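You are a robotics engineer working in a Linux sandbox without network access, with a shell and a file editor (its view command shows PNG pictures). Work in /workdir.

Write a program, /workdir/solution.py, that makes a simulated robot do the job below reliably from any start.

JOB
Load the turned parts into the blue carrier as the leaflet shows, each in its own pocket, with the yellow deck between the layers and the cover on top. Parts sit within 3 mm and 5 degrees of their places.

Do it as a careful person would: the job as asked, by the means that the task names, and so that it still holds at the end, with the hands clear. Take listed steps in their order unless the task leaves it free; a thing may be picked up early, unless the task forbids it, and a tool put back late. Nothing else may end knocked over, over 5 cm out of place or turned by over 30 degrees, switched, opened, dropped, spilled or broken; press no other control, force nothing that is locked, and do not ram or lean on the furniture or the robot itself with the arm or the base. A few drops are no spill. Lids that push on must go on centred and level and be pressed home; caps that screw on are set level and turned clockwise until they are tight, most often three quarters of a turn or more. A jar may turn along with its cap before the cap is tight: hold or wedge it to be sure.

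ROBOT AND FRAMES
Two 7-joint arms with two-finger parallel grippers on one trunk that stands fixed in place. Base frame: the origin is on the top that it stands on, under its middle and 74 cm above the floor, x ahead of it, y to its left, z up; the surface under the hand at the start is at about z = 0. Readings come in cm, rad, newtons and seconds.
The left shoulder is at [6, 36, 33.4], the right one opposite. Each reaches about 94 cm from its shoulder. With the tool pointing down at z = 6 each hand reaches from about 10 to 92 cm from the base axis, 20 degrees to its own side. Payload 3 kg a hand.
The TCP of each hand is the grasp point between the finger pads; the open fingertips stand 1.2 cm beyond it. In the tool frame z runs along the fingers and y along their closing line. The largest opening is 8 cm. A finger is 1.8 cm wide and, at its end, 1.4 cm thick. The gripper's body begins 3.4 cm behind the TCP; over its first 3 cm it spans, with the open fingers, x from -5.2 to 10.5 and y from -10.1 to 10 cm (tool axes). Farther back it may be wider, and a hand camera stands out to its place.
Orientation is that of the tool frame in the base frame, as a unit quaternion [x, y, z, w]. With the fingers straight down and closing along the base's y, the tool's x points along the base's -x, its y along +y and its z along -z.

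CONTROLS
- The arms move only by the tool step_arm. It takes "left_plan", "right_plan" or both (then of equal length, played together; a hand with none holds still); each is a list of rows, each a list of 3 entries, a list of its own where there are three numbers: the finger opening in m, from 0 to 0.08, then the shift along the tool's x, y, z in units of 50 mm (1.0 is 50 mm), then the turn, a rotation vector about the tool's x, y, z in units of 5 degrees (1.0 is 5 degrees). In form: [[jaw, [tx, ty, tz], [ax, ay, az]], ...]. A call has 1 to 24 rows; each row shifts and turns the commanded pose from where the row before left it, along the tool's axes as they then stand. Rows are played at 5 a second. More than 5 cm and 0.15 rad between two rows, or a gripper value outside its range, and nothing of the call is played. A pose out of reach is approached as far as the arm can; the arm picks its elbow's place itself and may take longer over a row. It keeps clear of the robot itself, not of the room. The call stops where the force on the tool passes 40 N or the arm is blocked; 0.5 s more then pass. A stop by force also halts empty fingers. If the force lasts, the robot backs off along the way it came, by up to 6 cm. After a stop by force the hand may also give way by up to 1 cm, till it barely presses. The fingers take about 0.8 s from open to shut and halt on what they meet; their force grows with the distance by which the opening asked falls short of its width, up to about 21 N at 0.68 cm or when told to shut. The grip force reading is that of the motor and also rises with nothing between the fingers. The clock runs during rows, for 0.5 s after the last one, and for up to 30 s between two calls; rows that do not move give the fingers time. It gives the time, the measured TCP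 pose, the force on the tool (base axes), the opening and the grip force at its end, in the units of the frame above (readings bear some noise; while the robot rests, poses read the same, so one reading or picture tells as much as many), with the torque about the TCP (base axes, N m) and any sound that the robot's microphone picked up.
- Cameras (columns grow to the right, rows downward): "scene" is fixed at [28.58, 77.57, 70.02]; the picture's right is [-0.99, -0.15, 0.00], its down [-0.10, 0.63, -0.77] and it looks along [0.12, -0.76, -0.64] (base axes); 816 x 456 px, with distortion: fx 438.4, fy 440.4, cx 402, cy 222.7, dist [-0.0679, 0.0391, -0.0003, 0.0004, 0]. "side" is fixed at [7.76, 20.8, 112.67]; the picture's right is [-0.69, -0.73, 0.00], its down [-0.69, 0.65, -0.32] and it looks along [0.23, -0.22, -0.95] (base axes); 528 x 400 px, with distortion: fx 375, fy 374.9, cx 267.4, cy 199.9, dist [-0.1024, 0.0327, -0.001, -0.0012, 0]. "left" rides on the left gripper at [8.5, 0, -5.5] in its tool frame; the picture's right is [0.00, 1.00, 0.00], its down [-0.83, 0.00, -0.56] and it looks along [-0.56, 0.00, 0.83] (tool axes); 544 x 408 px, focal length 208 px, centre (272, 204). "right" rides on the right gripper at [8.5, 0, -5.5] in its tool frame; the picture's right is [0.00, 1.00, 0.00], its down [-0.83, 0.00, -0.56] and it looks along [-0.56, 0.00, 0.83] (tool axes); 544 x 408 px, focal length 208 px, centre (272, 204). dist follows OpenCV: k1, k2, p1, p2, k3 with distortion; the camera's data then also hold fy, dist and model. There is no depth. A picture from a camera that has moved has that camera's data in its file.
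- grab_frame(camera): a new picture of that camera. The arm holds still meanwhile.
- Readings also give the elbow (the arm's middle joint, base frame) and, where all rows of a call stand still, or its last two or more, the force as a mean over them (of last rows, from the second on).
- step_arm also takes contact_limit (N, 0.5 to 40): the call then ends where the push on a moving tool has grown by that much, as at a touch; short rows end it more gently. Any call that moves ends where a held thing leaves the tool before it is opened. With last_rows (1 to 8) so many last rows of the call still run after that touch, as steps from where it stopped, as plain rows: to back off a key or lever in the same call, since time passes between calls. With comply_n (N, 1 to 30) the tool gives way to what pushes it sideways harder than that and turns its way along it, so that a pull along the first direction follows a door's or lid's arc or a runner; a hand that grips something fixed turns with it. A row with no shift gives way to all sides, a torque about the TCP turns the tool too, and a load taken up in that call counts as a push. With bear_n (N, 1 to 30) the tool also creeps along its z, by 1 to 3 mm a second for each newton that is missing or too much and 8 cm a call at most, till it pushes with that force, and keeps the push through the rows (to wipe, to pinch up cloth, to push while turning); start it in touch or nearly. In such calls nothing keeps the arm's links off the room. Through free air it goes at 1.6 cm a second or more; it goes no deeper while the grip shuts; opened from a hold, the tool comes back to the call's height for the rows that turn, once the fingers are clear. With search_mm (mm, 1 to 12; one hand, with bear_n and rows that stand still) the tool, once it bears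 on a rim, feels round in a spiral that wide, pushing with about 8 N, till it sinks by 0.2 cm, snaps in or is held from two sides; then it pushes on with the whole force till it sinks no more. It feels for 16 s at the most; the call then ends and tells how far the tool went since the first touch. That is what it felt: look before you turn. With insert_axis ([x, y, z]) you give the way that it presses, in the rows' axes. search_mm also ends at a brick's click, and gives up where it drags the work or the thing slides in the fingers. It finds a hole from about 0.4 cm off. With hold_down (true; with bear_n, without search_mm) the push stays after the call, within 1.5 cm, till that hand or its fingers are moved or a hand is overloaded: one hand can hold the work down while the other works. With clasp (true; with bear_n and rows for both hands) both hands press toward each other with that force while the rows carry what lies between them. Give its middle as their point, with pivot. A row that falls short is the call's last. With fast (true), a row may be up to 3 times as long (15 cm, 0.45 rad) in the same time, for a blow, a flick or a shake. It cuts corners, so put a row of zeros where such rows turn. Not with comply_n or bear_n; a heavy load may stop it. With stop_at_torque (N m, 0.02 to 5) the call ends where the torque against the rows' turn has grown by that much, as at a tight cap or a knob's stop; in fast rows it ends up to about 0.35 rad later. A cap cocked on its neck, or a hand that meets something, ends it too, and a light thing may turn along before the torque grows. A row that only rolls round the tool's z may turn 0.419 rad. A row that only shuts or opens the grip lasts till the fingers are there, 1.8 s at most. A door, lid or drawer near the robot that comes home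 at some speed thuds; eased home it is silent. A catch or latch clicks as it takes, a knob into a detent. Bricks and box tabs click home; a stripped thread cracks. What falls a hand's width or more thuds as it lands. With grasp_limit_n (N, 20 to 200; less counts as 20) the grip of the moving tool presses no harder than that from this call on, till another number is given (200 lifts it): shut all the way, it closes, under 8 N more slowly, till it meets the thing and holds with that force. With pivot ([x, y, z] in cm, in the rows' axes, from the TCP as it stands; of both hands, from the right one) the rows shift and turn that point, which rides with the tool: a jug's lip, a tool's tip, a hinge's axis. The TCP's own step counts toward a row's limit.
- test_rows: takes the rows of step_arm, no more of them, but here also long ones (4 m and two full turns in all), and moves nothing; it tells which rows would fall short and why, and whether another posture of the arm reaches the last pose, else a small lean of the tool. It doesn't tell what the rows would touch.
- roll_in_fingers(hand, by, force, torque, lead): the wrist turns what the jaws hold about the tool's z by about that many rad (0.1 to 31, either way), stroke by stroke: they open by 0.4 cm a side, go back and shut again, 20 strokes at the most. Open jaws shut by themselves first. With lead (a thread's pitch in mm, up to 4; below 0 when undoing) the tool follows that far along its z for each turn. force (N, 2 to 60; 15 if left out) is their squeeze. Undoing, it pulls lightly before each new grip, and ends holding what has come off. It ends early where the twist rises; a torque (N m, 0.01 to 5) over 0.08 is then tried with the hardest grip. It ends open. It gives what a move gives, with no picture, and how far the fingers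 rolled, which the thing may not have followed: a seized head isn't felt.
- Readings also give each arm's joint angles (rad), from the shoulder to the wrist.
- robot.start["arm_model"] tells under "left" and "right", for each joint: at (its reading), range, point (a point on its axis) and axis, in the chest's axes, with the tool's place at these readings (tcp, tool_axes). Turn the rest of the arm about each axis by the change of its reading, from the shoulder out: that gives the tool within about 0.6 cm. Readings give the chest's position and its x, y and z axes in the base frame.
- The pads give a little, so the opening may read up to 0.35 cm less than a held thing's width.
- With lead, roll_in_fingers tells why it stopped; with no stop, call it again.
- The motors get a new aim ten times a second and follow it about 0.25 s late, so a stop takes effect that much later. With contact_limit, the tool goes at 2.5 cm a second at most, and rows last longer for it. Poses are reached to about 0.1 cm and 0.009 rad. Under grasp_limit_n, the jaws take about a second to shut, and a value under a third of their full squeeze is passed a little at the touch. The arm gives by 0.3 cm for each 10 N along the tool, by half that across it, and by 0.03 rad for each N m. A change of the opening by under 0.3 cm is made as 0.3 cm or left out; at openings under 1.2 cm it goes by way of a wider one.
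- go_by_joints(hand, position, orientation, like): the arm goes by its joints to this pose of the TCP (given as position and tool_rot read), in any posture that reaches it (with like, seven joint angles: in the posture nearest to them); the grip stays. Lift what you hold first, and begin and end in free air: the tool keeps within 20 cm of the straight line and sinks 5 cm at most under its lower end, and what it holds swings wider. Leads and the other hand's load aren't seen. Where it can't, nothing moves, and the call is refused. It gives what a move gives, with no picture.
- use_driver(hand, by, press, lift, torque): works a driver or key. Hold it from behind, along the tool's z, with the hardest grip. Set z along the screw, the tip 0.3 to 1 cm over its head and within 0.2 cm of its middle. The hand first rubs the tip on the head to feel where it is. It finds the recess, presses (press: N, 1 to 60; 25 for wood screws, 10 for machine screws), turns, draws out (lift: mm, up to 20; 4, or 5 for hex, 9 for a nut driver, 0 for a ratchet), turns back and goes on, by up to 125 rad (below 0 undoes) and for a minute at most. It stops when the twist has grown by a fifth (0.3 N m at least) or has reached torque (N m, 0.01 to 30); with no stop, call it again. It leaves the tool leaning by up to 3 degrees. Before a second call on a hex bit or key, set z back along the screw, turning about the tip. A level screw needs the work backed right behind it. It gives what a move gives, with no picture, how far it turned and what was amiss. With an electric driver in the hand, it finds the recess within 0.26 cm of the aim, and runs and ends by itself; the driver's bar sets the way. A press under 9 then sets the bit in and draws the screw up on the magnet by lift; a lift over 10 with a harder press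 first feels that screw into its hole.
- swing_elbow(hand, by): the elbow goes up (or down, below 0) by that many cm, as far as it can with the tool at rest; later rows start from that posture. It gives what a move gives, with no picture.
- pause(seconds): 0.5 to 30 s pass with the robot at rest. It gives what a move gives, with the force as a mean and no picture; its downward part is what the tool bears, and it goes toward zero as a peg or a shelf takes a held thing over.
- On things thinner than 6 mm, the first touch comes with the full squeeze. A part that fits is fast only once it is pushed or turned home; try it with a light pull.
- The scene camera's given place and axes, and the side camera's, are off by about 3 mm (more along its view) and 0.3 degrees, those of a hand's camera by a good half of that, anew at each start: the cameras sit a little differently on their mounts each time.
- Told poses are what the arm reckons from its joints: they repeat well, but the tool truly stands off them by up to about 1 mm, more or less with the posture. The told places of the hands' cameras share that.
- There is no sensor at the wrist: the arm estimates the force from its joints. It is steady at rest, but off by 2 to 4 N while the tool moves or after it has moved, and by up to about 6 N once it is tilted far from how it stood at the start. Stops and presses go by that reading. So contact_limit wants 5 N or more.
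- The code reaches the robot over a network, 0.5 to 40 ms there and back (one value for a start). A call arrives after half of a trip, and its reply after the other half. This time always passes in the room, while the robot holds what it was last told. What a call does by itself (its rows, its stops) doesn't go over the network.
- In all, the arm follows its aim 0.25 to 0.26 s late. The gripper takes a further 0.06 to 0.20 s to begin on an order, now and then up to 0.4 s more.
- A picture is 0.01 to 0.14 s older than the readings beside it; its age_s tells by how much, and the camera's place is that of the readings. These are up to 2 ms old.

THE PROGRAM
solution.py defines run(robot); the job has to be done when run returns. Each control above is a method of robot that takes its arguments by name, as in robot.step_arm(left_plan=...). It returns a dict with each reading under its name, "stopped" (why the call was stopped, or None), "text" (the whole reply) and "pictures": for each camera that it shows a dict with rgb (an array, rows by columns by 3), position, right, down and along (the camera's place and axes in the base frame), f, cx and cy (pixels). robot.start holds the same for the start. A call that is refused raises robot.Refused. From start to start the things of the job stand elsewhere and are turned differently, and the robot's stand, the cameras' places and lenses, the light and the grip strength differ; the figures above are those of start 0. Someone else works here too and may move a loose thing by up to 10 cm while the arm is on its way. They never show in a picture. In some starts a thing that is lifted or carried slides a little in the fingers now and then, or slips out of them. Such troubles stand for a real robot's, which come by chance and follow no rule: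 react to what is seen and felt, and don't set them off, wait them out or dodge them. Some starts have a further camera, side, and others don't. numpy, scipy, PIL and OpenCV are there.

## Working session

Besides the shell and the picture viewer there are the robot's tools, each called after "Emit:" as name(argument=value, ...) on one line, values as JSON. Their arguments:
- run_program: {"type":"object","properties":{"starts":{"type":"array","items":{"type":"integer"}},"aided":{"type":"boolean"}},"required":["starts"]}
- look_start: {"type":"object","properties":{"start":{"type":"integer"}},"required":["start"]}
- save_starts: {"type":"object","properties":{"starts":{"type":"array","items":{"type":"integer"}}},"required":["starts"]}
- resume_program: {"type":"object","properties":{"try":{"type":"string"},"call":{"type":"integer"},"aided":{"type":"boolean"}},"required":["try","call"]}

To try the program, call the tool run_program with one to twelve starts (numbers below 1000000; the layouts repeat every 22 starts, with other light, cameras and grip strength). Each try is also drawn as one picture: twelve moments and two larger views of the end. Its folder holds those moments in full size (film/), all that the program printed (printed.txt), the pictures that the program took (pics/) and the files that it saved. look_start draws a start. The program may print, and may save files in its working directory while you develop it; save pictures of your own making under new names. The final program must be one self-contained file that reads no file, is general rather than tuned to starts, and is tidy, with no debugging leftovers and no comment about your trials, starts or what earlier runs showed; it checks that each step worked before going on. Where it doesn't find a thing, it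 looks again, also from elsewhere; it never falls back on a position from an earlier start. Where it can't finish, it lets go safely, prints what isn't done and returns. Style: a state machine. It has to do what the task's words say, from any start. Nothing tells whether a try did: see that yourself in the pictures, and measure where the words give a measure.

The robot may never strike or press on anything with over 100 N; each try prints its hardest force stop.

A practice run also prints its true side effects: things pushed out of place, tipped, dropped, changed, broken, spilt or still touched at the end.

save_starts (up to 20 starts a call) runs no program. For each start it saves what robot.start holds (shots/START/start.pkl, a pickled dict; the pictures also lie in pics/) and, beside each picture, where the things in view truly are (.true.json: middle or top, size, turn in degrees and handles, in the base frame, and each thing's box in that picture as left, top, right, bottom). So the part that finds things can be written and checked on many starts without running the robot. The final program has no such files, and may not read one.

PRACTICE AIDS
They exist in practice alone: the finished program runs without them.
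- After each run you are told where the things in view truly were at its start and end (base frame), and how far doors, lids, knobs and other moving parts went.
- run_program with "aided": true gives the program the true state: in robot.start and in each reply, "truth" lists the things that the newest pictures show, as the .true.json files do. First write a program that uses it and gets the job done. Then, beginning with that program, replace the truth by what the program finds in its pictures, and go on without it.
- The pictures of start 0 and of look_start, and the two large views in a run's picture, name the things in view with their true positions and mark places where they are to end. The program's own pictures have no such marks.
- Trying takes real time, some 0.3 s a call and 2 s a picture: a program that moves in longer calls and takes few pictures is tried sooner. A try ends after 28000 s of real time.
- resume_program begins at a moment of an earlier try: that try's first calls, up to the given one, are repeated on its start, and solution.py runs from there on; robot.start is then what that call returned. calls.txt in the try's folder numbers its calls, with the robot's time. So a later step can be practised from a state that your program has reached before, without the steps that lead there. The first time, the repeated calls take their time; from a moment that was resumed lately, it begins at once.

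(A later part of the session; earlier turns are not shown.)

```bash
cd /workdir && cat src/b_vision.py src/c_search.py
```

```text
# --------------------------------------------------------------------------------------------
# The hand's shape, as boxes (low corner, high corner) in the tool frame
# --------------------------------------------------------------------------------------------

HAND_BOXES = (((-2.3, -10.2, -10.5), (2.3, 10.2, -3.4)),     # body
              ((-2.3, -3.2, -10.5), (3.4, 3.2, -3.3)),       # hub
              ((-5.0, -2.5, -10.5), (-2.3, 2.5, -4.3)),      # block on the back
              ((2.3, -2.3, -10.0), (7.0, 2.3, -6.8)),        # camera bracket
              ((6.6, -2.2, -9.5), (11.0, 2.2, -4.3)),        # camera
              ((-3.9, -9.2, -15.5), (3.9, 9.2, -10.0)),      # lug and plug on the flange
              ((-4.7, -4.7, -29.0), (4.7, 4.7, -10.0)))      # wrist
CAMERA_PLACE = np.array([8.5, 0.0, -5.5])
CAMERA_BEST_GAZE = unit(np.array([-0.36, 0.0, 0.93]))       # the middle of what the fingers leave free
FINGER_STEPS = ((1.4, -0.8, 1.2), (2.0, -2.0, -0.8), (2.6, -3.4, -2.0))    # thickness, z range


def corners(box):
    return np.array(list(product(*zip(*box))))


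def finger_boxes(opening):
    boxes = []
    for thickness, back, front in FINGER_STEPS:
        inner, outer = opening / 2, opening / 2 + thickness
        boxes += [((-0.9, inner, back), (0.9, outer, front)),
                  ((-0.9, -outer, back), (0.9, -inner, front))]
    return boxes


@dataclass
class Pads:
    """The outline of the fingers' black pads, as the hand's own camera sees it."""
    opening: float
    colour: str = None

    def edges(self, _eye):
        path = np.array([(0.85, 0.1, 1.05), (0.85, 0.95, 1.05), (0.85, 0.95, -0.35), (-0.85, 0.95, -0.35)])
        edges = []
        for side, (start, end, inward) in product((1, -1), zip(path, path[1:], (-Z, -Y, -Y))):
            points = np.linspace(start, end, 12)[2:-2] + self.opening / 2 * Y
            vectors = np.broadcast_arrays(points, end - start, inward)
            edges.append(Edge("light", *(vector * [1, side, 1] for vector in vectors)))
        return edges


# --------------------------------------------------------------------------------------------
# Vision
# --------------------------------------------------------------------------------------------

def sample(image, pixels):
    pixels = pixels.astype(np.float32)
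    return cv2.remap(image, pixels[..., 0], pixels[..., 1], cv2.INTER_LINEAR)


class View:
    """A picture that an arm's camera has just taken."""

    def __init__(self, picture, arm):
        self.arm, self.tool, self.opening = arm, arm.pose, arm.width
        self.told_eye = np.array(picture["position"], float)
        self.axes = np.array([picture["right"], picture["down"], picture["along"]], float)
        self.focal = picture["f"]
        self.centre = np.array([picture["cx"], picture["cy"]]) - 0.5
        self.rgb = np.asarray(picture["rgb"], np.float32)
        self.unhidden = np.zeros(self.rgb.shape[:2], np.float32)
        body_row = self.project(apply(arm.pose, np.array([2.3, 0.0, -3.4])))[1]
        self.unhidden[3:int(body_row) - 3, 3:-3] = 1
        self.unhidden = self.without(apply(arm.pose, corners(box)) for box in finger_boxes(arm.width))

    @property
    def eye(self):
        return self.told_eye + self.arm.mount_error @ self.axes

    def steepness(self, points):
        return unit(self.eye - points)[..., 2]

    def project(self, points):
        local = (points - self.eye) @ self.axes.T
        return self.focal * local[..., :2] / np.maximum(local[..., 2:], 0.3) + self.centre

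    def without(self, solids, border=5):
        """A mask of the pixels that show neither the hand nor one of these convex solids."""
        mask = self.unhidden.copy()
        for solid in solids:
            hull = cv2.convexHull(np.round(self.project(solid)).astype(np.int32))
            cv2.fillConvexPoly(mask, hull, 0)
            cv2.polylines(mask, [hull], True, 0, border)
        return mask

    def without_spheres(self, spheres):
        """The same for spheres (x, y, z, radius)."""
        mask = self.unhidden.copy()
        depths = (spheres[:, :3] - self.eye) @ self.axes[2]
        for pixel, radius, depth in zip(self.project(spheres[:, :3]), spheres[:, 3], depths):
            if depth > 2 * radius:
                cv2.circle(mask, pixel.astype(int), int(self.focal * radius / depth), 0, -1)
        return mask

    def ground(self, solids):
        """How well each pixel passes for the bare table or one of these convex solids."""
        return np.maximum(self.colours["table"], 1 - self.without(solids)) * self.unhidden

    @cached_property
    def hues(self):
        """Each pixel's warmth, greenness and value."""
        red, green, blue = cv2.split(cv2.GaussianBlur(self.rgb, (0, 0), 0.7) + 4)
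        return np.log(red / blue), np.log(green / np.sqrt(red * blue)), np.maximum(red, blue)

    @cached_property
    def cast(self):
        """How warm a neutral grey looks in this picture, going by the table's tan."""
        warmth, greenness, _ = self.hues
        tan = warmth[(np.abs(greenness - 0.03) < 0.14) & (np.abs(warmth - 0.62) < 0.28)]
        return float(np.percentile(tan, 75)) - 0.55 if tan.size else 0.0

    @cached_property
    def channels(self):
        """Pictures that are linear in the light, for finding edges between pixels."""
        red, green, blue = cv2.split(self.rgb)
        return {"light": 0.3 * red + 0.59 * green + 0.11 * blue,
                "grey": -np.abs(red - (1 + self.cast) * blue), "blue": blue - red, "yellow": green - blue}

    @cached_property
    def colours(self):
        """How well, from 0 to 1, each pixel passes for each of the job's materials."""
        warmth, greenness, value = self.hues
        plain = ramp(np.abs(greenness - 0.03), 0.17, 0.11)
        neutral = ramp(np.abs(warmth - self.cast), 0.36, 0.2) * plain
        return {"blue": ramp(warmth, -0.25, -0.45) * ramp(value, 35, 55),
                "yellow": ramp(greenness, 0.14, 0.24) * ramp(warmth, 0.4, 0.6),
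                "grey": neutral * (0.6 * ramp(value, 25, 35) + 0.4 * ramp(value, 50, 80)),
                "table": ramp(np.abs(warmth - self.cast - 0.6), 0.22, 0.16) * plain}

    def shows(self, colour, points, mask, least):
        """Whether those of the points that are in view have, on the whole, that much of a colour."""
        pixels = self.project(points)[None]
        return np.sum((sample(self.colours[colour], pixels) - least) * sample(mask, pixels)) >= 0

    def find_edge(self, edge, pose, reach, mask):
        """Look up to `reach` pixels to both sides of where an edge should show.

        Gives, for its unhidden points: the point, the normal of the plane through the eye and the
        edge that was found, and a weight for its contrast (0 if none was found).
        """
        points = apply(pose, edge.points)
        pixels = self.project(points)
        along = self.project(points + 0.01 * edge.along @ pose[:3, :3].T) - pixels
        across = self.project(points + 0.01 * edge.across @ pose[:3, :3].T) - pixels
        normal = unit(along[:, ::-1] * [1, -1])
        normal *= np.sign(np.sum(normal * across, axis=1))[:, None]
        offsets = np.arange(-reach - 2, reach + 2.1, 0.5)
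        lines = pixels[:, None] + offsets[:, None] * normal[:, None]
        unhidden = sample(mask, lines) > 0.5
        fall = -2 * gaussian_filter1d(sample(self.channels[edge.channel], lines), 1.4, order=1)
        favour = np.exp(-0.5 * (offsets / reach) ** 2) * (np.abs(offsets) <= reach)
        peaks = (fall >= np.roll(fall, 1, axis=1)) & (fall > np.roll(fall, -1, axis=1)) & unhidden
        merit = np.sqrt(np.maximum(fall, 0)) * favour * peaks
        best = np.clip(merit.argmax(axis=1), 1, len(offsets) - 2)
        before, peak, after = (fall[np.arange(len(best)), best + step] for step in (-1, 0, 1))
        between = 0.25 * (before - after) / np.minimum(before - 2 * peak + after, -1e-6)
        found = pixels + (offsets[best] + np.clip(between, -0.5, 0.5))[:, None] * normal
        planes = np.c_[normal, np.sum(normal * (self.centre - found), axis=1) / self.focal]
        weight = ramp(peak, 1.5, 5.0) * (merit.max(axis=1) > 0)
        shown = unhidden[:, len(offsets) // 2]
        return edge.points[shown], planes[shown] @ self.axes, weight[shown]


@dataclass
class Fit:
    """A measured pose, how many of its edge points are in view, and how many agree with it."""
    pose: np.ndarray
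    shown: int = 0
    count: int = 0
    second: "Fit" = None    # the same, from another side

    @property
    def share(self):
        return self.count / max(self.shown, 1)

    @property
    def merit(self):
        return self.count * self.share

    @property
    def good(self):
        return self.count >= 20 and self.share >= 0.65

    @property
    def sure(self):
        return self.good and (self.share + (self.second or self).share) / 2 >= 0.78

    @property
    def telling(self):
        return self.good or self.shown >= 30


# How far a guess may be off, as shifts and turns, and how far to look for its edges, in pixels.
ON_TABLE = np.array([1.0, 1.0, 0.1, 0.003, 0.003, 0.1])
LEVEL = np.array([1.0, 1.0, 0.03, 1e-4, 1e-4, 1e-4])
NO_TURN = np.array([0.5, 0.5, 0.5, 1e-4, 1e-4, 1e-4])
SLID = np.array([0.05, 0.05, 0.3, 1e-4, 1e-4, 1e-4])
FREE = np.array([0.5, 0.5, 0.5, 0.1, 0.1, 0.1])
NEAR, FAR = (5, 3, 2), (14, 8, 4, 2)


def fit_pose(shape, guess, view, mask, spread, reaches):
    """Fit a shape's edges to those in a view, and see that it has its colour there.

    Blur makes a bright face look larger than it is, so that swell is fitted along with the pose.
    """
    pose, swell = guess, 0.0
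    stiffness = np.diag(1 / np.square([*spread, 0.6]))
    for reach in reaches:
        found = [view.find_edge(edge, pose, reach, mask)
                 for edge in shape.edges(apply(inverse(pose), view.eye)) if len(edge.points)]
        if not any(len(points) for points, _, _ in found):
            return Fit(guess)
        local, planes, contrast = map(np.concatenate, zip(*found))
        for tolerance in np.geomspace(reach, 0.5, 6):
            points = apply(pose, local)
            slope = planes * view.focal / ((points - view.eye) @ view.axes[2])[:, None]
            miss = np.sum(slope * (points - view.eye), axis=1) + swell
            jacobian = np.c_[slope, np.cross(points - pose[:3, 3], slope), np.ones(len(miss))]
            weighted = jacobian.T * contrast / (1 + (miss / tolerance) ** 2)
            pull = weighted @ miss + stiffness @ np.r_[difference(pose, guess), swell]
            step = -np.linalg.solve(weighted @ jacobian + stiffness, pull)
            pose, swell = displaced(pose, step[:6]), swell + step[6]
    tolerance = np.hypot(0.95, 0.05 * np.median(norm(slope)))
    plausible = -1.3 < swell / tolerance < 1.7
    if shape.colour:
        plausible &= view.shows(shape.colour, apply(pose, shape.face), mask, 0.4)
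    return Fit(pose, len(miss), int(plausible * np.sum((np.abs(miss) < tolerance) & (contrast > 0))))


def find_held(thing, view):
    """The pose of a held thing, which may have slid down between the fingers."""
    if thing.shape in PARTS:
        mask, spread, reaches = view.unhidden, SLID, NEAR
    else:
        mask, spread, reaches = view.without(thing.solids[1:], 15), FREE, FAR
    fit = max((fit_pose(thing.shape, shifted(thing.pose, -slide * Z), view, mask, spread, reaches)
               for slide in np.arange(-0.3, 2.2, 0.3)), key=lambda fit: fit.good * fit.merit)
    if not fit.good:
        return thing.pose
    shift, closing = difference(fit.pose, thing.pose)[:3], view.tool[:3, 1]
    if thing.shape in PARTS and norm(shift) < 0.3:
        return shifted(thing.pose, shift @ closing * closing)
    return fit_pose(thing.shape, fit.pose, view, mask, spread, NEAR).pose


def fit_blob(shape, spot, views, masks):
    """The pose, turned anyhow, at which a shape covers most of its colour, and how purely it does.

    For each of a few leans, the best of many random poses are varied less and less. Steel shows
    grey where it mirrors the ceiling, so only those of its patches count.
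    """
    points, normals, areas = shape.skin
    signals = [(view, (2 * view.colours[shape.colour] - 1) * mask)
               for view, mask in zip(views, masks) if view.steepness(spot) > 0.4]
    random = np.random.default_rng(0)
    size, results = shape.box[1][1], []
    for lean in (0, 45 * DEG, 90 * DEG):
        turns = Rotation.from_euler("ZYZ", random.normal([0, lean, 0], [9, 0.2, 9], (300, 3)))
        places = random.normal(spot, size / 4, (300, 3)) - np.cos(lean) * turns.apply(shape.middle)
        for spread in np.geomspace(0.25, 0.02, 14):
            rotations = turns.as_matrix().transpose(0, 2, 1)
            patches, outward = (points - shape.middle) @ rotations + places[:, None], normals @ rotations
            covered, shown, whole = np.zeros((3, len(places)))
            for view, signal in signals:
                rays = unit(patches - view.eye)
                facing = np.maximum(-np.sum(rays * outward, axis=2), 0)
                weights = facing * areas / norm(places - view.eye)[:, None] ** 2
                if shape.colour == "grey":
                    weights *= gleam(rays, outward)
                pixels = view.project(patches)
                values = weights * sample(signal, pixels)
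                covered += values.sum(axis=1)
                shown += np.abs(values).sum(axis=1)
                whole += np.sum(weights * sample(view.unhidden, pixels), axis=1)
            possible = (rotations[:, 2, 2] > -0.5) & (patches[..., 2].min(axis=1) > -0.2)
            best = np.argsort(-covered - possible)[:12]
            noise = random.normal(0, spread, (120, 6)) * (np.arange(120) >= 12)[:, None]
            places = places[np.tile(best, 10)] + noise[:, :3] * size / 2
            turns = Rotation.from_rotvec(noise[:, 3:]) * turns[np.tile(best, 10)]
        pose = make_pose(places[0], turns[0].as_matrix()) @ make_pose(-shape.middle)
        purity = covered / (np.maximum(shown, whole / 2) + 1e-9)
        results.append((covered[best[0]], pose, purity[best[0]]))
    fit_blob.log = ' '.join('%.0f:%.1f/%.2f' % (tilt(p) / DEG, 1000 * c, u) for c, p, u in results)  # DEV
    return max(results, key=lambda result: result[0])[1:]


class TopView:
    """Lays several views over one another on level planes, as if seen from straight above."""

    def __init__(self, area, cell):
        self.cell = cell
        xs, ys = (np.arange(low, high, cell) for low, high in zip(*area))
        self.grid = np.stack([*np.meshgrid(xs, ys, indexing="ij"), np.zeros((len(xs), len(ys)))], -1)

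    def layer(self, views, images, height):
        """The mean of the views' images in each cell of a plane, and whether the cell is seen."""
        points = self.grid + height * Z
        total, weights = np.zeros((2, *points.shape[:2]), np.float32)
        for view, image in zip(views, images):
            pixels = view.project(points)
            weight = ramp(view.steepness(points), 0.4, 1.0) ** 3 / norm(points - view.eye) ** 2
            weight *= sample(view.unhidden, pixels) > 0.5
            total += weight * sample(image, pixels)
            weights += weight
        return total / np.maximum(weights, 1e-20), (weights > 0).astype(np.float32)

    def colour(self, views, shape, height):
        return self.layer(views, [view.colours[shape.colour] for view in views], height)

    def offsets(self, extent):
        steps = np.arange(-int(extent / self.cell), int(extent / self.cell) + 1) * self.cell
        return np.meshgrid(steps, steps, indexing="ij")

    @staticmethod
    def mean(image, region):
        kernel = region.astype(np.float32) / region.sum()
        return cv2.filter2D(image, -1, kernel, borderType=cv2.BORDER_CONSTANT)

    def ring_mean(self, image, inner, outer):
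        radius = np.hypot(*self.offsets(outer))
        return self.mean(image, (radius >= inner) & (radius <= outer))

    def peaks(self, scores, least, spacing):
        """The places of the maxima in a stack of scores, best first, and the index of the score."""
        best, indices = np.max(scores, axis=0), np.argmax(scores, axis=0)
        while best.max() > least:
            cell = np.unravel_index(best.argmax(), best.shape)
            yield self.grid[cell], indices[cell]
            best[norm(self.grid - self.grid[cell]) < spacing] = -1


def search_parts(views, area):
    """Guesses of the parts that stand on the table, each as the shape whose top fits best."""
    top, scores = TopView(area, 0.2), []
    for shape in PARTS:
        radius, height = shape.steps[0]
        grey, seen = top.colour(views, shape, height)
        face = top.ring_mean(grey, shape.bore and shape.bore + 0.2, radius - 0.2)
        scores.append(face - top.ring_mean(grey + 0.4 * (1 - seen), radius + 0.3, radius + 0.9))
    return [Thing(PARTS[index], make_pose(place)) for place, index in top.peaks(scores, 0.55, 3.0)]


def search_blob(shape, views, blobs, grounds, area):
    """Guesses of the middle of a thing that lies anyhow: blobs of its size with ground round them."""
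    top = TopView(area, 0.5)
    inner, outer = 0.8 * shape.box[1][1], norm(shape.box[1]) + 0.5
    heights = np.arange(2.0, 14.0, 1.5)
    scores = [top.ring_mean(top.layer(views, blobs, height)[0], 0, inner)
              * top.ring_mean(top.layer(views, grounds, height)[0], outer, outer + 1) - height / 200
              for height in heights]
    return [place + heights[index] * Z for place, index in top.peaks(scores, 0.3, 1.5 * outer)]


def search_plate(shape, views, area, level):
    """Guesses of the pose of a plate whose underside lies at that level, the likeliest first."""
    top = TopView(area, 0.4)
    colour, seen = top.colour(views, shape, level + shape.thickness)
    signed = (2 * colour - 1) * seen
    x, y = top.offsets(np.hypot(shape.half_length, shape.half_width) + 2.5)
    yaws = np.arange(0, 180, 3) * DEG
    scores = []
    for yaw in yaws:
        outside = np.maximum(np.abs(x * np.cos(yaw) + y * np.sin(yaw)) - shape.half_length,
                             np.abs(y * np.cos(yaw) - x * np.sin(yaw)) - shape.half_width)
        regions = ((0.2, outside < -1.5), (0.4, np.abs(outside + 0.75) < 0.75),
                   (-0.4, np.abs(outside - 0.95) < 0.75))
        kernel = sum(weight * region / region.sum() for weight, region in regions)
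        scores.append(cv2.filter2D(signed, -1, kernel.astype(np.float32), borderType=cv2.BORDER_CONSTANT))
    if shape is COVER:
        has_knob = top.ring_mean(top.colour(views, shape, level + 3.0)[0], 0, 1.2) < 0.4
        scores = np.multiply(scores, has_knob)
    return [make_pose(place + level * Z) @ spin(yaws[index])
            for place, index in top.peaks(scores, 0.35, 12.0)]
```

```bash
cd /workdir && cat src/d_arm.py src/e_world.py
```

```text
# --------------------------------------------------------------------------------------------
# An arm
# --------------------------------------------------------------------------------------------

class Kinematics:
    """The chain of joints of one arm. Its methods take and give stacks of postures and poses."""

    def __init__(self, start, name):
        model = start["arm_model"][name]
        chest = make_pose(start["chest position"], np.array(start["chest axes"]).T)
        self.rest = np.array(model["at"])
        self.low, self.high = np.array(model["range"]).T
        self.points = apply(chest, np.array(model["point"]))
        self.axes = unit(np.array(model["axis"]) @ chest[:3, :3].T)
        self.tool = chest @ make_pose(model["tcp"], np.array(model["tool_axes"]).T)
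        self.shoulder = self.points[0]
        self.inward = np.sign(self.axes[0, 2])

    def forward(self, postures):
        """The tool's poses, and the points and axes of the joints."""
        angles = (np.atleast_2d(postures) - self.rest)[..., None, None]
        cross = np.cross(np.eye(3), self.axes[:, None])
        turns = np.eye(3) + np.sin(angles) * cross + (1 - np.cos(angles)) * (cross @ cross)
        frame = np.tile(np.eye(4), (len(angles), 1, 1))
        points, axes = [], []
        for joint in range(7):
            points.append(frame[:, :3, :3] @ self.points[joint] + frame[:, :3, 3])
            axes.append(frame[:, :3, :3] @ self.axes[joint])
            frame[:, :3, :3] = frame[:, :3, :3] @ turns[:, joint]
            frame[:, :3, 3] = points[-1] - frame[:, :3, :3] @ self.points[joint]
        return frame @ self.tool, np.stack(points, 1), np.stack(axes, 1)

    def solve(self, poses, seeds=None):
        """Postures with the elbow up for these poses, and whether each reaches its pose."""
        poses = np.reshape(poses, (-1, 4, 4))
        postures = np.tile([0, 0, 0, 2.3, 0, 0.84, 0], (len(poses), 1))
        bearing = heading((poses[:, :3, 3] - self.shoulder).T)
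        yaw = heading(poses[:, :3, 1].T) - np.pi / 2
        middle = (self.low[6] + self.high[6]) / 2
        postures[:, 0] = self.inward * bearing
        postures[:, 6] = middle + wrap(self.inward * (bearing - yaw) - middle)
        if seeds is not None:
            postures[:] = seeds
        freedom = np.array([1, 1, 0.25, 1, 1, 1, 1])
        for _ in range(40):
            tools, points, axes = self.forward(postures)
            miss = np.c_[(poses[:, :3, 3] - tools[:, :3, 3]) / 30,
                         turn_vector(poses[:, :3, :3] @ tools[:, :3, :3].transpose(0, 2, 1))]
            effect = np.concatenate([np.cross(axes, tools[:, None, :3, 3] - points) / 30, axes], 2)
            effect *= freedom[:, None]
            gram = effect.transpose(0, 2, 1) @ effect + 1e-3 * np.eye(6)
            step = freedom * (effect @ np.linalg.solve(gram, miss[..., None]))[..., 0]
            step /= np.maximum(1, np.abs(step).max(axis=1, keepdims=True) / 0.4)
            postures = np.clip(postures + step, self.low + 0.04, self.high - 0.04)
        return postures, norm(miss) < 2e-3

    def links(self, posture):
        """Spheres (x, y, z, radius) round the links from the shoulder to the wrist."""
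        _, (points,), (axes,) = self.forward(posture)
        shoulder, upper_arm, elbow, wrist = points[[1, 2, 3, 5]]
        lines = [(shoulder, upper_arm), (upper_arm, wrist), (elbow, wrist)]
        lines += [(points[joint] - 6 * axes[joint], points[joint] + 6 * axes[joint])
                  for joint in (1, 3, 5)]
        return as_spheres(np.concatenate([np.linspace(*line, 7) for line in lines]), 6.7)


class Arm:
    """Moves one arm and keeps its readings."""

    def __init__(self, robot, name):
        self.robot, self.name = robot, name
        self.chain = Kinematics(robot.start, name)
        self.foot = self.chain.shoulder * [1, 1, 0]
        self.parking = self.posed(-65 * DEG, 42.0, 33.0, 15 * DEG)
        self.parked_links = self.chain.links(self.chain.solve(self.parking)[0])
        self.mount_error = np.zeros(3)
        self.read(robot.start)
        self.aim, self.jaw = self.pose, min(self.width, 8.0)

    def read(self, reply):
        """Take the readings from a reply, and tell whether its call ran to its end."""
        rotation = Rotation.from_quat(reply[self.name + "_tool_rot"]).as_matrix()
        self.pose = make_pose(reply[self.name + "_position"], rotation)
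        self.posture = np.array(reply[self.name + "_joint angles"])
        self.width = reply[self.name + "_width"]
        return not reply["stopped"]

    def rows(self, start, goal, step):
        change = difference(goal, start)
        count = int(max(1, np.ceil(norm(change[:3]) / step), np.ceil(norm(change[3:]) / 0.12)))
        axes = [displaced(start, change * index / count)[:3, :3] for index in range(count)]
        return [[self.jaw / 100, (change[:3] @ frame / count / 5).tolist(),
                 (change[3:] @ frame / count / (5 * DEG)).tolist()] for frame in axes]

    def still_rows(self, count):
        return [[self.jaw / 100, [0, 0, 0], [0, 0, 0]]] * count

    def play(self, rows, **options):
        return all(self.read(self.robot.step_arm(**{self.name + "_plan": rows[first:first + 24]}, **options))
                   for first in range(0, len(rows), 24))

    def move(self, *poses, step=3.0, **options):
        """Go straight from pose to pose, and tell whether the arm got to the last one."""
        rows = [row for leg in zip((self.aim, *poses), poses) for row in self.rows(*leg, step)]
        unstopped = self.play(rows, **options)
        miss = difference(self.pose, poses[-1])
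        arrived = unstopped and norm(miss[:3]) < 0.4
        self.aim = displaced(poses[-1], miss / 2) if arrived else self.pose
        return arrived

    def feel(self, goal, force=9.0, step=2.0):
        """Go slowly toward a pose until something is touched, and tell whether nothing was."""
        return self.move(goal, step=step, contact_limit=force)

    def feel_round(self):
        """Bear down and feel round in a small spiral, until what is held sinks in."""
        self.play(self.still_rows(2), bear_n=12, search_mm=3, insert_axis=(-self.aim[2, :3]).tolist())
        self.aim = self.pose

    def swing(self, goal, posture):
        """Go by the joints to a pose and a posture, or else in rows along the same way."""
        try:
            arrived = self.read(self.robot.go_by_joints(
                hand=self.name, position=goal[:3, 3].tolist(), like=posture.tolist(),
                orientation=Rotation.from_matrix(goal[:3, :3]).as_quat().tolist()))
        except self.robot.Refused:
            return self.move(*self.chain.forward(np.linspace(self.posture, posture, 6)[1:-1])[0], goal)
        self.aim = self.pose
        return arrived

    def set_jaw(self, opening):
        """Move the fingers alone."""
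        self.jaw = float(np.clip(opening, 0.0, 8.0))
        self.play(self.still_rows(1))

    def look(self):
        self.read(self.robot.pause(seconds=0.5))
        picture = self.robot.grab_frame(camera=self.name)["pictures"][self.name]
        return View(picture, self)

    def calibrate(self, views):
        """Find how far the camera sits off its told place, from where it shows the open pads."""
        errors = []
        for view in views:
            fit = fit_pose(Pads(view.opening), view.tool, view, np.ones_like(view.unhidden),
                           NO_TURN, (10, 6, 3, 2))
            if fit.good:
                errors.append(view.axes @ difference(view.tool, fit.pose)[:3])
        if errors:
            self.mount_error = self.mount_error + np.median(errors, axis=0)

    def works_at(self, places):
        """Whether the arm works with ease at these places, with its fingers straight down."""
        radius = norm((places - self.foot)[..., :2])
        return (radius > 34) & (radius < 68)

    def posed(self, bearing, radius, height, pitch):
        """A pose that faces away from the arm's foot; a positive bearing is toward the other arm."""
        yaw = self.chain.inward * bearing
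        return make_pose(self.foot + radius * turn(yaw * Z) @ X + height * Z, tool_rotation(yaw, pitch))


# --------------------------------------------------------------------------------------------
# What is known of the table
# --------------------------------------------------------------------------------------------

WHOLE_AREA = (np.array([-12.0, -100.0]), np.array([85.0, 100.0]))
FOOT_SPHERES = np.array([*((0, 0, z, 8.2) for z in range(0, 36, 3)),
                         *((x, 0, z, 7.0) for x in (-4, -8) for z in (0, 5)),
                         *((x, y * (7.5 + x / 6), 0, 2.0) for x in range(-12, 2, 2) for y in (-1, 1))])
STAND_SPHERES = np.array([(-max(0, z - 9) / 2, 0, z, 5.5) for z in range(0, 48, 3)], float)


class World:
    """The things of the job, and what else takes up room."""

    def __init__(self, arms):
        self.arms = arms
        self.things = []
        self.fixed = np.concatenate([STAND_SPHERES, *(FOOT_SPHERES + [*arm.foot, 0] for arm in arms)])
        self.clutter = np.empty((0, 4))
        self.open_table = np.empty((0, 3))

    def imagine(self, things):
        """The same room with copies of these things in it, for trying something out."""
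        world = copy(self)
        world.things = [copy(thing) for thing in things]
        return world

    def other(self, arm):
        return self.arms[arm is self.arms[0]]

    def plate(self, shape):
        return next((thing for thing in self.things if thing.shape is shape), None)

    def loose(self, shapes):
        return [thing for thing in self.things if thing.shape in shapes and not thing.seat]

    def lacks(self, shape):
        needed = sum(seat.shape is shape for layer in LAYERS for seat in layer)
        return sum(thing.shape is shape for thing in self.things) < needed

    def gauge(self):
        """The topmost plate of the carrier, which tells where the carrier is."""
        mounted = [plate for plate in map(self.plate, (COVER, DECK)) if plate and plate.seat]
        return mounted[0] if mounted else self.plate(BASE)

    def seat_pose(self, seat):
        return self.plate(BASE).pose @ seat.pose

    def occupant(self, seat):
        return next((thing for thing in self.things if thing.seat is seat), None)

    def full_layers(self):
        full = [all(map(self.occupant, layer)) for layer in LAYERS]
        return [*full, False].index(False)

    def open_seats(self):
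        """The empty seats of the lowest layer that has any."""
        empty = ([seat for seat in layer if not self.occupant(seat)] for layer in LAYERS)
        return next(filter(None, empty), [])

    def put(self, thing, pose):
        """Note a thing's pose. The carrier and all that is in it move as one."""
        thing.pose = pose
        if thing.seat:
            self.plate(BASE).pose = pose @ inverse(thing.seat.pose)
        for other in self.things:
            if other.seat:
                other.pose = self.seat_pose(other.seat)

    def is_taken(self, place, unless=()):
        """Whether the robot or a thing that is already known stands at this place."""
        for thing in self.things:
            local = np.abs(apply(inverse(thing.pose), place))
            if isinstance(thing.shape, Plate):
                inside = local[0] < thing.shape.half_length and local[1] < thing.shape.half_width
            else:
                inside = norm(local) < 3.0
            if inside and thing not in unless:
                return True
        return np.any(norm(self.fixed[:, :3] - place) < self.fixed[:, 3] + 1)

    def berth(self, arm):
        """Spheres round an arm's foot and the other, parked arm. The robot may refuse to enter them."""
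        other = self.other(arm)
        return np.r_[FOOT_SPHERES[:3] + [*arm.foot, 2.6], FOOT_SPHERES + [*other.foot, 1.8],
                     other.parked_links + [0, 0, 0, 2.8]]

    def obstacles(self, arm, unless=()):
        """Spheres on all that is known to be in an arm's way."""
        things = [as_spheres(solid) for thing in self.things if thing not in unless for solid in thing.solids]
        return np.concatenate([self.fixed, self.berth(arm) - [0, 0, 0, 1.0], *things])

    # Measuring -------------------------------------------------------------------------------

    def mask(self, view, thing):
        """The pixels in which nothing that is known hides a thing's top."""
        level = thing.solids[0][:, 2].max()
        solids = [solid for other in self.things if other is not thing for solid in other.solids]
        if isinstance(thing.shape, Plate):
            solids += thing.solids[1:]
        return view.without(np.maximum(solid, [-np.inf, -np.inf, level]) for solid in solids
                            if solid[:, 2].max() > level + 0.3)

    def unexplained(self, view, colour):
        """The pixels in which nothing that is known shows a colour. Higher things hide lower ones."""
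        solids = [(solid, index or thing.shape.colour == colour)
                  for thing in self.things for index, solid in enumerate(thing.solids)]
        mask = view.without_spheres(np.r_[self.fixed, self.clutter] - [0, 0, 0, 0.3])
        for solid, alike in sorted(solids, key=lambda pair: pair[0][:, 2].max()):
            mask = np.where(view.without([solid]), mask, view.unhidden * (not alike))
        return mask

    def measure(self, thing, view, spread=ON_TABLE, reaches=NEAR):
        """Fit a thing's pose near where it is thought to be."""
        return fit_pose(thing.shape, thing.pose, view, self.mask(view, thing), spread, reaches)

    def confirm(self, thing, views, spread=ON_TABLE, reaches=NEAR):
        """The best fit in any one of the three views that look most steeply at a thing."""
        steepest = sorted(views, key=lambda view: -view.steepness(thing.place))[:3]
        fits = [self.measure(thing, view, spread, reaches)
                for view in steepest if view.steepness(thing.place) > 0.55]
        fits.sort(key=lambda fit: (fit.good, fit.telling, fit.merit), reverse=True)
        best = fits[0] if fits else Fit(thing.pose)
        best.second = next((fit for fit in fits[1:] if fit.telling), None)
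        return best

    def track(self, thing, view, lenient=True):
        """Measure a thing where it should be, and tell whether it is there."""
        if thing.lies:
            points, normals, _ = thing.shape.skin
            top = apply(thing.pose, points[normals @ thing.pose[2, :3] > 0.7])
            return lenient or view.shows(thing.shape.colour, top, self.mask(view, thing), 0.7)
        for reaches in (NEAR, FAR):
            fit = self.measure(thing, view, FREE if thing.fallen else ON_TABLE, reaches)
            if fit.sure or (fit.good and lenient):
                self.put(thing, fit.pose)
                return True
        return False

    # Taking stock ----------------------------------------------------------------------------

    def take_stock(self, views, area):
        """Bring up to date all that these views show of an area."""
        for thing in self.loose((*PARTS, DECK, COVER)):
            if np.all((area[0] < thing.place[:2]) & (thing.place[:2] < area[1])):
                fit = self.confirm(thing, views)
                if thing.fallen or (fit.telling and not fit.sure):
                    self.things.remove(thing)
        due = {seat.shape: seat for seat in self.open_seats()}
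        for shape in (COVER, DECK):
            if self.lacks(shape) and not (shape in due and self.check_seat(due[shape], views)):
                pose = self.find_plate(shape, views, area)
                if pose is not None:
                    self.things.append(Thing(shape, pose))
                elif shape in due:
                    self.add(self.find_fallen(shape, views, area))
        if self.find_carrier(views, area):
            for seat in POCKETS_OF.get(self.gauge().shape, ()):
                self.check_seat(seat, views)
        if any(map(self.lacks, PARTS)):
            sure, unsure = self.find_standing(views, area)
            self.add(sure)
            for shape in filter(self.lacks, PARTS):
                self.add(self.find_fallen(shape, views, area))
            self.add(unsure)

    def add(self, things):
        """Note as many of these things as are lacking, but no two in one place."""
        for thing in things:
            if self.lacks(thing.shape) and all(norm(other.middle - thing.middle) > 2.5
                                               for other in self.things if other.shape in PARTS):
                self.things.append(thing)

    def find_plate(self, shape, views, area, level=0.0):
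        """The pose of a plate that lies flat at that level, or None."""
        carrier = [thing for thing in self.things if thing.seat or thing.shape is BASE]
        unless = carrier if level or shape is BASE else ()
        for pose in search_plate(shape, views, area, level):
            known = self.plate(shape)
            if known and known.pose[:3, 0] @ pose[:3, 0] < 0:
                pose = pose @ spin(np.pi)
            trial = self.imagine(self.things if known else [*self.things, Thing(shape, pose)])
            trial.put(trial.plate(shape), pose)
            fit = trial.confirm(trial.plate(shape), views)
            if fit.good and abs(fit.pose[2, 3] - level) < 0.6 and not self.is_taken(pose[:3, 3], unless):
                return fit.pose
        return None

    def find_carrier(self, views, area):
        """Measure the carrier where it was, or else look for it. Tells whether it was found."""
        gauge = self.gauge() or Thing(BASE, np.eye(4))
        level = gauge.seat.pose[2, 3] if gauge.seat else 0.0
        fit = self.confirm(gauge, views)
        in_place = fit.good and abs(fit.pose[2, 3] - level) < 0.6
        pose = fit.pose if in_place else self.find_plate(gauge.shape, views, area, level)
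        if pose is None:
            laden = any(map(self.occupant, POCKETS_OF.get(gauge.shape, ())))
            if gauge.seat and not laden and fit.telling:
                self.things.remove(gauge)
            return False
        if gauge not in self.things:
            self.things.append(gauge)
        self.put(gauge, pose)
        return True

    def check_seat(self, seat, views):
        """Tell whether the views show a seat filled. What they show of it is noted."""
        known = self.occupant(seat)
        thing = known or Thing(seat.shape, self.seat_pose(seat), seat)
        fit = self.confirm(thing, views, FREE if isinstance(seat.shape, Plate) else LEVEL)
        miss = min(norm(each.pose[:3, 3] - thing.place) for each in (fit, fit.second or fit))
        distance = min((norm(thing.place - view.eye) for view in views), default=0.0)
        filled = fit.sure and miss < 0.1 + 0.017 * distance and tilt(fit.pose) < 2 * DEG
        if filled and not known:
            self.things.append(thing)
        if known and fit.telling and not filled:
            self.things.remove(thing)
        return filled

    def find_standing(self, views, area):
        """The unknown parts that stand on the table: those that surely do, and those that may."""
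        sure, unsure = [], []
        for part in search_parts(views, area):
            fit = Fit(part.pose) if self.is_taken(part.place) else self.confirm(part, views)
            if fit.good:
                (sure if fit.sure else unsure).append(Thing(part.shape, fit.pose))
        return sure, unsure

    def find_fallen(self, shape, views, area):
        """Things that lie or lean anyhow, where no known thing accounts for their colour."""
        known = [solid for thing in self.things for solid in thing.solids]
        masks = [self.unexplained(view, shape.colour) for view in views]
        blobs = [view.colours[shape.colour] * mask for view, mask in zip(views, masks)]
        grounds = [np.maximum(view.ground(known), 0.7 * (view.unhidden - mask)) * (1 - blob)
                   for view, mask, blob in zip(views, masks, blobs)]
        found = []
        for middle in search_blob(shape, views, blobs, grounds, area)[:5]:
            pose, purity = fit_blob(shape, middle, views, masks)
            thing = Thing(shape, pose, fallen=True)
            if shape not in PARTS:
                fit = self.confirm(thing, views, FREE, FAR)
                thing.pose, purity = fit.pose, float(fit.good)
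            points = np.concatenate(thing.solids)
            rings = [view.without([points], 1) - view.without([points], 13) for view in views]
            isolation = np.vdot(rings, grounds) / max(np.sum(rings), 1)
            support = min([points[:, 2].min(), *(cdist(points, solid).min() for solid in known)])
            thing.note = 'p %.2f iso %.2f sup %.1f' % (purity, isolation, support) + ' ' + fit_blob.log  # DEV
            self.tried = getattr(self, 'tried', []) + [(middle, thing)]  # DEV
            if purity > 0.55 and purity + isolation > 1.5 and abs(support) < 1.2:
                found.append((purity + isolation, thing))
        return [thing for _, thing in sorted(found, key=lambda pair: -pair[0])]

    def map_clutter(self, views):
        """Take as clutter what no view sees through to the bare table or to a known thing."""
        cell, levels = 1.5, np.arange(3, 28, 3.0)
        grid = TopView(WHOLE_AREA, cell).grid
        seen = np.zeros(grid.shape[:2], bool)
        free = np.zeros((len(levels), *seen.shape), bool)
        known = [solid for thing in self.things for solid in thing.solids]
        known += [sphere[:3] + (sphere[3] + 1) * np.r_[spokes(12), [Z]] for sphere in self.fixed]
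        for view in views:
            clear = view.ground(known)
            seen |= sample(view.unhidden, view.project(grid)) > 0.5
            for index, level in enumerate(levels):
                free[index:] |= sample(clear, view.project(grid + level * Z)) > 0.5
        solid = binary_opening(~free & seen, np.ones((1, 2, 2)))
        index, row, column = np.nonzero(solid & ~binary_erosion(solid, border_value=1))
        self.clutter = as_spheres(grid[row, column] + levels[index, None] * Z, cell)
        self.open_table = grid[binary_erosion(seen & ~solid[0], iterations=5)]
```

```bash
cd /workdir && cat src/f_plan.py
```

```text
# --------------------------------------------------------------------------------------------
# Planning
# --------------------------------------------------------------------------------------------

TRAVEL_HEIGHT = 19.0    # of the TCP: a held thing then clears the carrier's posts
APPROACH_GAP = 1.8      # how much wider than a thing the fingers are opened to take it
RELEASE_GAP = 0.9       # and to let go of it
LEAST_CLEARANCE = 0.25
REGRASP_COST = 8.0
YAWS = np.arange(0, 360, 7.5) * DEG
HALF_TURNS = np.array([0, np.pi])
PITCHES = np.array([0, 12, -12, 20, -20, 35, 45, 55, -28]) * DEG


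def clearance(tool, boxes, spheres):
    """The least distance between boxes in the tool's frame and spheres."""
    spheres = spheres[norm(spheres[:, :3] - apply(tool, -10 * Z)) < 28 + spheres[:, 3]]
    if not len(spheres):
        return np.inf
    low, high = np.array(boxes).transpose(1, 0, 2)
    local = apply(inverse(tool), spheres[:, :3])[:, None]
    return np.min(norm(local - np.clip(local, low, high)) - spheres[:, 3:])


def sphere_clearance(some, others):
    if not len(others):
        return np.inf
    return np.min(cdist(some[:, :3], others[:, :3]) - some[:, 3:] - others[:, 3])


def hold(shape, pitch):
    """The tool's pose in the frame of an upright thing that it grips along the thing's x."""
    return make_pose((shape.grip_height + 0.4 * abs(pitch)) * Z, tool_rotation(np.pi / 2, pitch))


def pitch_to_erect(axis):
    """The pitch that stands up a held thing with this axis (in the tool's frame), and the lean left."""
    wanted = PITCHES.mean() + wrap(np.arctan2(axis[0], -axis[2]) - PITCHES.mean())
    pitch = np.clip(wanted, PITCHES.min(), PITCHES.max())
    return pitch, abs(wanted - pitch)


def tightness(gap):
    return max(0.0, 3 / max(gap, LEAST_CLEARANCE) - 1.2) + 4 * max(0.0, -gap)


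@dataclass
class Goal:
    """A pose of the tool, which is reached from straight above with the fingers this far open."""
    arm: Arm
    tool: np.ndarray
    cost: float = 0.0
    target: object = None
    opening: float = 0.0
    posture: np.ndarray = None
    gap: float = np.inf

    @property
    def hover(self):
        return at_height(self.tool, max(TRAVEL_HEIGHT, self.tool[2, 3]))

    @property
    def stretch(self):
        return max(0.0, norm(self.tool[:2, 3] - self.arm.foot[:2]) - 62) / 6

    def room(self, boxes, links, spheres):
        """The least distance from spheres to the hand on its way down, and to the arm's links."""
        foreign = spheres[norm(spheres[:, :2] - self.arm.foot[:2]) > 13]
        way = (self.hover, shifted(self.tool, 4 * Z), self.tool)
        return min(sphere_clearance(links, foreign), *(clearance(tool, boxes, spheres) for tool in way))

    def is_like(self, other):
        change = difference(self.tool, other.tool)
        return self.arm is other.arm and norm(change[:3]) < 3 and norm(change[3:]) < 30 * DEG


class Planner:
    """Chooses among poses of the tool by reach, room and what has already failed."""

    def __init__(self, world):
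        self.world = world
        self.failed = []

    def failures(self, goal):
        return sum(map(goal.is_like, self.failed))

    def best(self, goals, opening, floor=0.0, unless=()):
        """The cheapest of one arm's goals that it reaches with room for the hand, or None."""
        boxes = [*HAND_BOXES, *finger_boxes(opening)]
        outline = np.concatenate([corners(box) for box in boxes])
        goals = [goal for goal in goals if apply(goal.tool, outline)[:, 2].min() > floor + 0.1]
        if not goals:
            return None
        arm = goals[0].arm
        low, low_reached = arm.chain.solve([goal.tool for goal in goals])
        high, high_reached = arm.chain.solve([goal.hover for goal in goals], low)
        slack = np.minimum(np.minimum(low, high) - arm.chain.low, arm.chain.high - np.maximum(low, high))
        costs = np.array([goal.cost + goal.stretch + 4 * self.failures(goal) for goal in goals])
        costs += 0.2 * np.abs(high - arm.posture).max(axis=1) + 4 * np.maximum(0.35 - slack.min(axis=1), 0)
        obstacles = self.world.obstacles(arm, unless)
        obstacles = obstacles[obstacles[:, 2] + obstacles[:, 3] > floor + 0.2]
        best = None
        for index in np.argsort(costs):
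            if best and costs[index] >= best.cost:
                break
            if not (low_reached[index] and high_reached[index]):
                continue
            goal, links = goals[index], np.r_[arm.chain.links(high[index]), arm.chain.links(low[index])]
            goal.gap = goal.room(boxes, links, obstacles)
            if goal.gap < LEAST_CLEARANCE:
                continue
            goal.gap = min(goal.gap, goal.room(boxes, links, self.world.berth(arm)))
            clutter_gap = min(sphere_clearance(links[-7:], self.world.clutter),
                              clearance(goal.tool, boxes, self.world.clutter))
            goal.cost = costs[index] + tightness(goal.gap) + tightness(max(clutter_gap, 0))
            goal.opening, goal.posture = opening, high[index]
            goal.gaps = goal.gap, clutter_gap  # DEV
            if not best or goal.cost < best.cost:
                best = goal
        return best

    def viewpoint(self, arm, place, offset):
        """A pose from which the hand's camera sees a place, from about that far to the side."""
        goals = []
        steps = np.arange(-24, 25, 6)
        for x, y, yaw, pitch in product(steps, steps, (-60, 0, 60), (0, 25, 50)):
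            point = np.array([place[0] + x, place[1] + y, TRAVEL_HEIGHT + 3])
            tool = make_pose(point, tool_rotation(heading(point - arm.foot) + yaw * DEG, pitch * DEG))
            eye = apply(tool, CAMERA_PLACE)
            off_centre = np.arccos(unit(place - eye) @ tool[:3, :3] @ CAMERA_BEST_GAZE)
            if off_centre < 25 * DEG:
                goals.append(Goal(arm, tool, norm((eye - place - offset)[:2]) / 4 + 5 * off_centre))
        return self.best(goals, 8.0)

    def grasp(self, arm, thing, pitch):
        """The best way for an arm to take a thing by its top, with the hand at this pitch."""
        goals = [Goal(arm, thing.pose @ spin(angle) @ hold(thing.shape, pitch), target=thing)
                 for angle in (YAWS if thing.shape in PARTS else HALF_TURNS)]
        return self.best(goals, thing.shape.grip_width + APPROACH_GAP, unless=[thing])

    def grasp_lying(self, arm, part, pitch):
        """The same for a fallen part: across its wall, to stand it up, or else by its ends."""
        shape, direction = part.shape, heading(part.pose[:3, 2])
        middle = apply(part.pose, shape.steps[0][1] / 2 * Z)
        yaws = YAWS if np.sin(tilt(part.pose)) < 0.25 else direction + HALF_TURNS
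        by_wall, by_ends = [], []
        for yaw, rise, end in product(yaws, (0.3, 0.8), (1,) if shape is SPIGOT else (1, -1)):
            axis, rotation = end * part.pose[:3, 2], tool_rotation(yaw, pitch)
            lean = pitch_to_erect(axis @ rotation)[1]
            by_wall.append(Goal(arm, make_pose(middle + 0.8 * axis, rotation) @ make_pose(-rise * Z),
                                6 * rise + 10 * ramp(lean, 15 * DEG, 45 * DEG) + lean, part))
            if np.sin(tilt(part.pose)) > 0.85:
                tool = make_pose(part.middle, tool_rotation(yaw + np.pi / 2, pitch)) @ make_pose(-rise * Z)
                by_ends.append(Goal(arm, tool, 6 * rise + 14, part))
        return (self.best(by_wall, 2 * shape.radius + APPROACH_GAP, unless=[part])
                or self.best(by_ends, shape.height + APPROACH_GAP, unless=[part]))

    def next_grasp(self, things, idle_arm=None):
        """The best of all grasps of these things, counting what it takes to seat them."""
        best = None
        for pitch, arm, shape in product(PITCHES, self.world.arms, (*PARTS, DECK, COVER)):
            awkwardness = (arm is idle_arm) + bool(pitch) + max(4 * pitch, -9 * pitch)
            if best and best.cost < awkwardness + 1.0:
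                continue
            goals = [(self.grasp_lying if thing.lies else self.grasp)(arm, thing, pitch)
                     for thing in things if thing.shape is shape]
            goal = min(filter(None, goals), key=lambda goal: goal.cost, default=None)
            if goal:
                due = any(seat.shape is shape for seat in self.world.open_seats())
                if due and not goal.target.lies:
                    seating = self.seating(arm, goal.target, inverse(hold(shape, pitch)))
                    goal.cost += REGRASP_COST * (not seating)
                goal.cost += awkwardness
                if not best or goal.cost < best.cost:
                    best = goal
        return best

    def hemmed_in(self):
        """The loose parts that will be hard to get at once the carrier is full."""
        base = self.world.plate(BASE)
        later = self.world.imagine([base, *(Thing(seat.shape, self.world.seat_pose(seat), seat)
                                            for layer in LAYERS[:3] for seat in layer)])
        parts = [part for part in self.world.loose(PARTS) if norm(part.place - base.place) < 26]
        grasps = [Planner(later).next_grasp([part]) for part in parts]
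        return [part for part, grasp in zip(parts, grasps) if not grasp or grasp.gap < 0.6]

    def seating(self, arm, thing, in_hand):
        """The best open seat for a held thing, and the tool's pose there."""
        if tilt(in_hand) < 150 * DEG:
            return None
        shape, gauge, other = thing.shape, self.world.gauge(), self.world.other(arm)
        goals = []
        for seat, angle in product(self.world.open_seats(), YAWS if shape in PARTS else HALF_TURNS):
            if seat.shape is shape:
                tool = self.world.seat_pose(seat) @ spin(angle) @ inverse(in_hand)
                behind_fingers = (gauge.place - tool[:3, 3]) @ tool[:3, 0] < -2
                goals.append(Goal(arm, tool, 0.4 * behind_fingers + 2.5 * other.works_at(tool[:3, 3]), seat))
        floor = gauge.place[2] + gauge.shape.thickness
        return self.best(goals, shape.grip_width + RELEASE_GAP, floor, [thing])

    def setting_down(self, arm, thing, in_hand, near):
        """A pose for setting a held thing on the table, where an arm can take it on to its seat."""
        spots = self.world.open_table[arm.works_at(self.world.open_table)]
        others = np.concatenate([self.world.obstacles(arm, [thing]), self.world.clutter])
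        others = others[others[:, 2] < 4] * [1, 1, 0, 1]
        room = np.min(cdist(spots, others[:, :3]) - others[:, 3], axis=1)
        shared = np.all([taker.works_at(spots) for taker in self.world.arms], axis=0)
        costs = np.maximum(12 - room, 0) / 2 + norm(spots - near[:3, 3]) / 20 - shared
        spots = spots[[index for index in np.argsort(costs) if room[index] > 5]]
        if thing.shape not in PARTS:
            spots = np.r_[[near[:3, 3] * [1, 1, 0]], spots]
        pitch = pitch_to_erect(in_hand[:3, 2])[0]
        body = apply(in_hand, thing.shape.solids[0])
        later = Planner(self.world.imagine(other for other in self.world.things if other is not thing))
        makeshift = None
        while len(spots):
            goals = []
            for yaw in heading(near[:3, 1]) + YAWS:
                rotation = tool_rotation(yaw, pitch)
                points = body @ rotation.T
                tool = make_pose(spots[0] - [*points.mean(axis=0)[:2], points[:, 2].min()], rotation)
                if clearance(tool @ in_hand, [thing.shape.box], others) > 0.5:
                    goals.append(Goal(arm, tool))
            goal = self.best(goals, min(arm.width + APPROACH_GAP, 8.0), unless=[thing])
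            if goal and thing.shape not in PARTS:
                return goal
            onward = goal and later.next_grasp([Thing(thing.shape, make_pose(spots[0]))])
            if onward and onward.cost < REGRASP_COST:
                return goal
            makeshift = makeshift or goal
            spots = spots[norm(spots - spots[0]) > 8]
        return makeshift

    def route(self, arm, pose, posture, held=None):
        """Legs (pose, posture) by which the arm can swing to a pose, the clearest of a few."""
        boxes = [*HAND_BOXES, *finger_boxes(arm.width)]
        if held:
            points = apply(inverse(arm.pose), np.concatenate(held.solids))
            boxes.append((points.min(axis=0), points.max(axis=0)))
        obstacles = np.concatenate([self.world.obstacles(arm, [held]), self.world.clutter])
        halfway = (arm.posture + posture) / 2
        turned = arm.chain.forward(halfway)[0][0]
        outward = unit((turned[:3, 3] - arm.foot) * [1, 1, 0])
        middle = (arm.pose[:3, 3] + pose[:3, 3]) / 2
        radius = max((middle - arm.foot) @ outward, 36.0)
        vias = [make_pose(arm.foot + (radius - back) * outward + (middle[2] + rise) * Z, turned[:3, :3])
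                for back, rise in product((0, 12), (1, 7, 14))]
        routes = [[(via, via_posture), (pose, posture)]
                  for via, via_posture, reached in zip(vias, *arm.chain.solve(vias, halfway)) if reached]
        if norm(turned[:3, 3] - middle) < 12 or not routes:
            routes.insert(0, [(pose, posture)])
        wanted = min(2.0, *(clearance(end, boxes, obstacles) - 0.3 for end in (arm.pose, pose)))
        costs = []
        for legs in routes:
            postures = [arm.posture] + [leg[1] for leg in legs]
            way = np.concatenate([np.linspace(a, b, 12) for a, b in zip(postures, postures[1:])])
            gaps = [clearance(tool, boxes, obstacles) for tool in arm.chain.forward(way)[0]]
            if min(gaps) >= max(wanted, LEAST_CLEARANCE):
                return legs
            costs.append(np.mean([tightness(gap) ** 2 for gap in gaps]))
        return routes[int(np.argmin(costs))]
```

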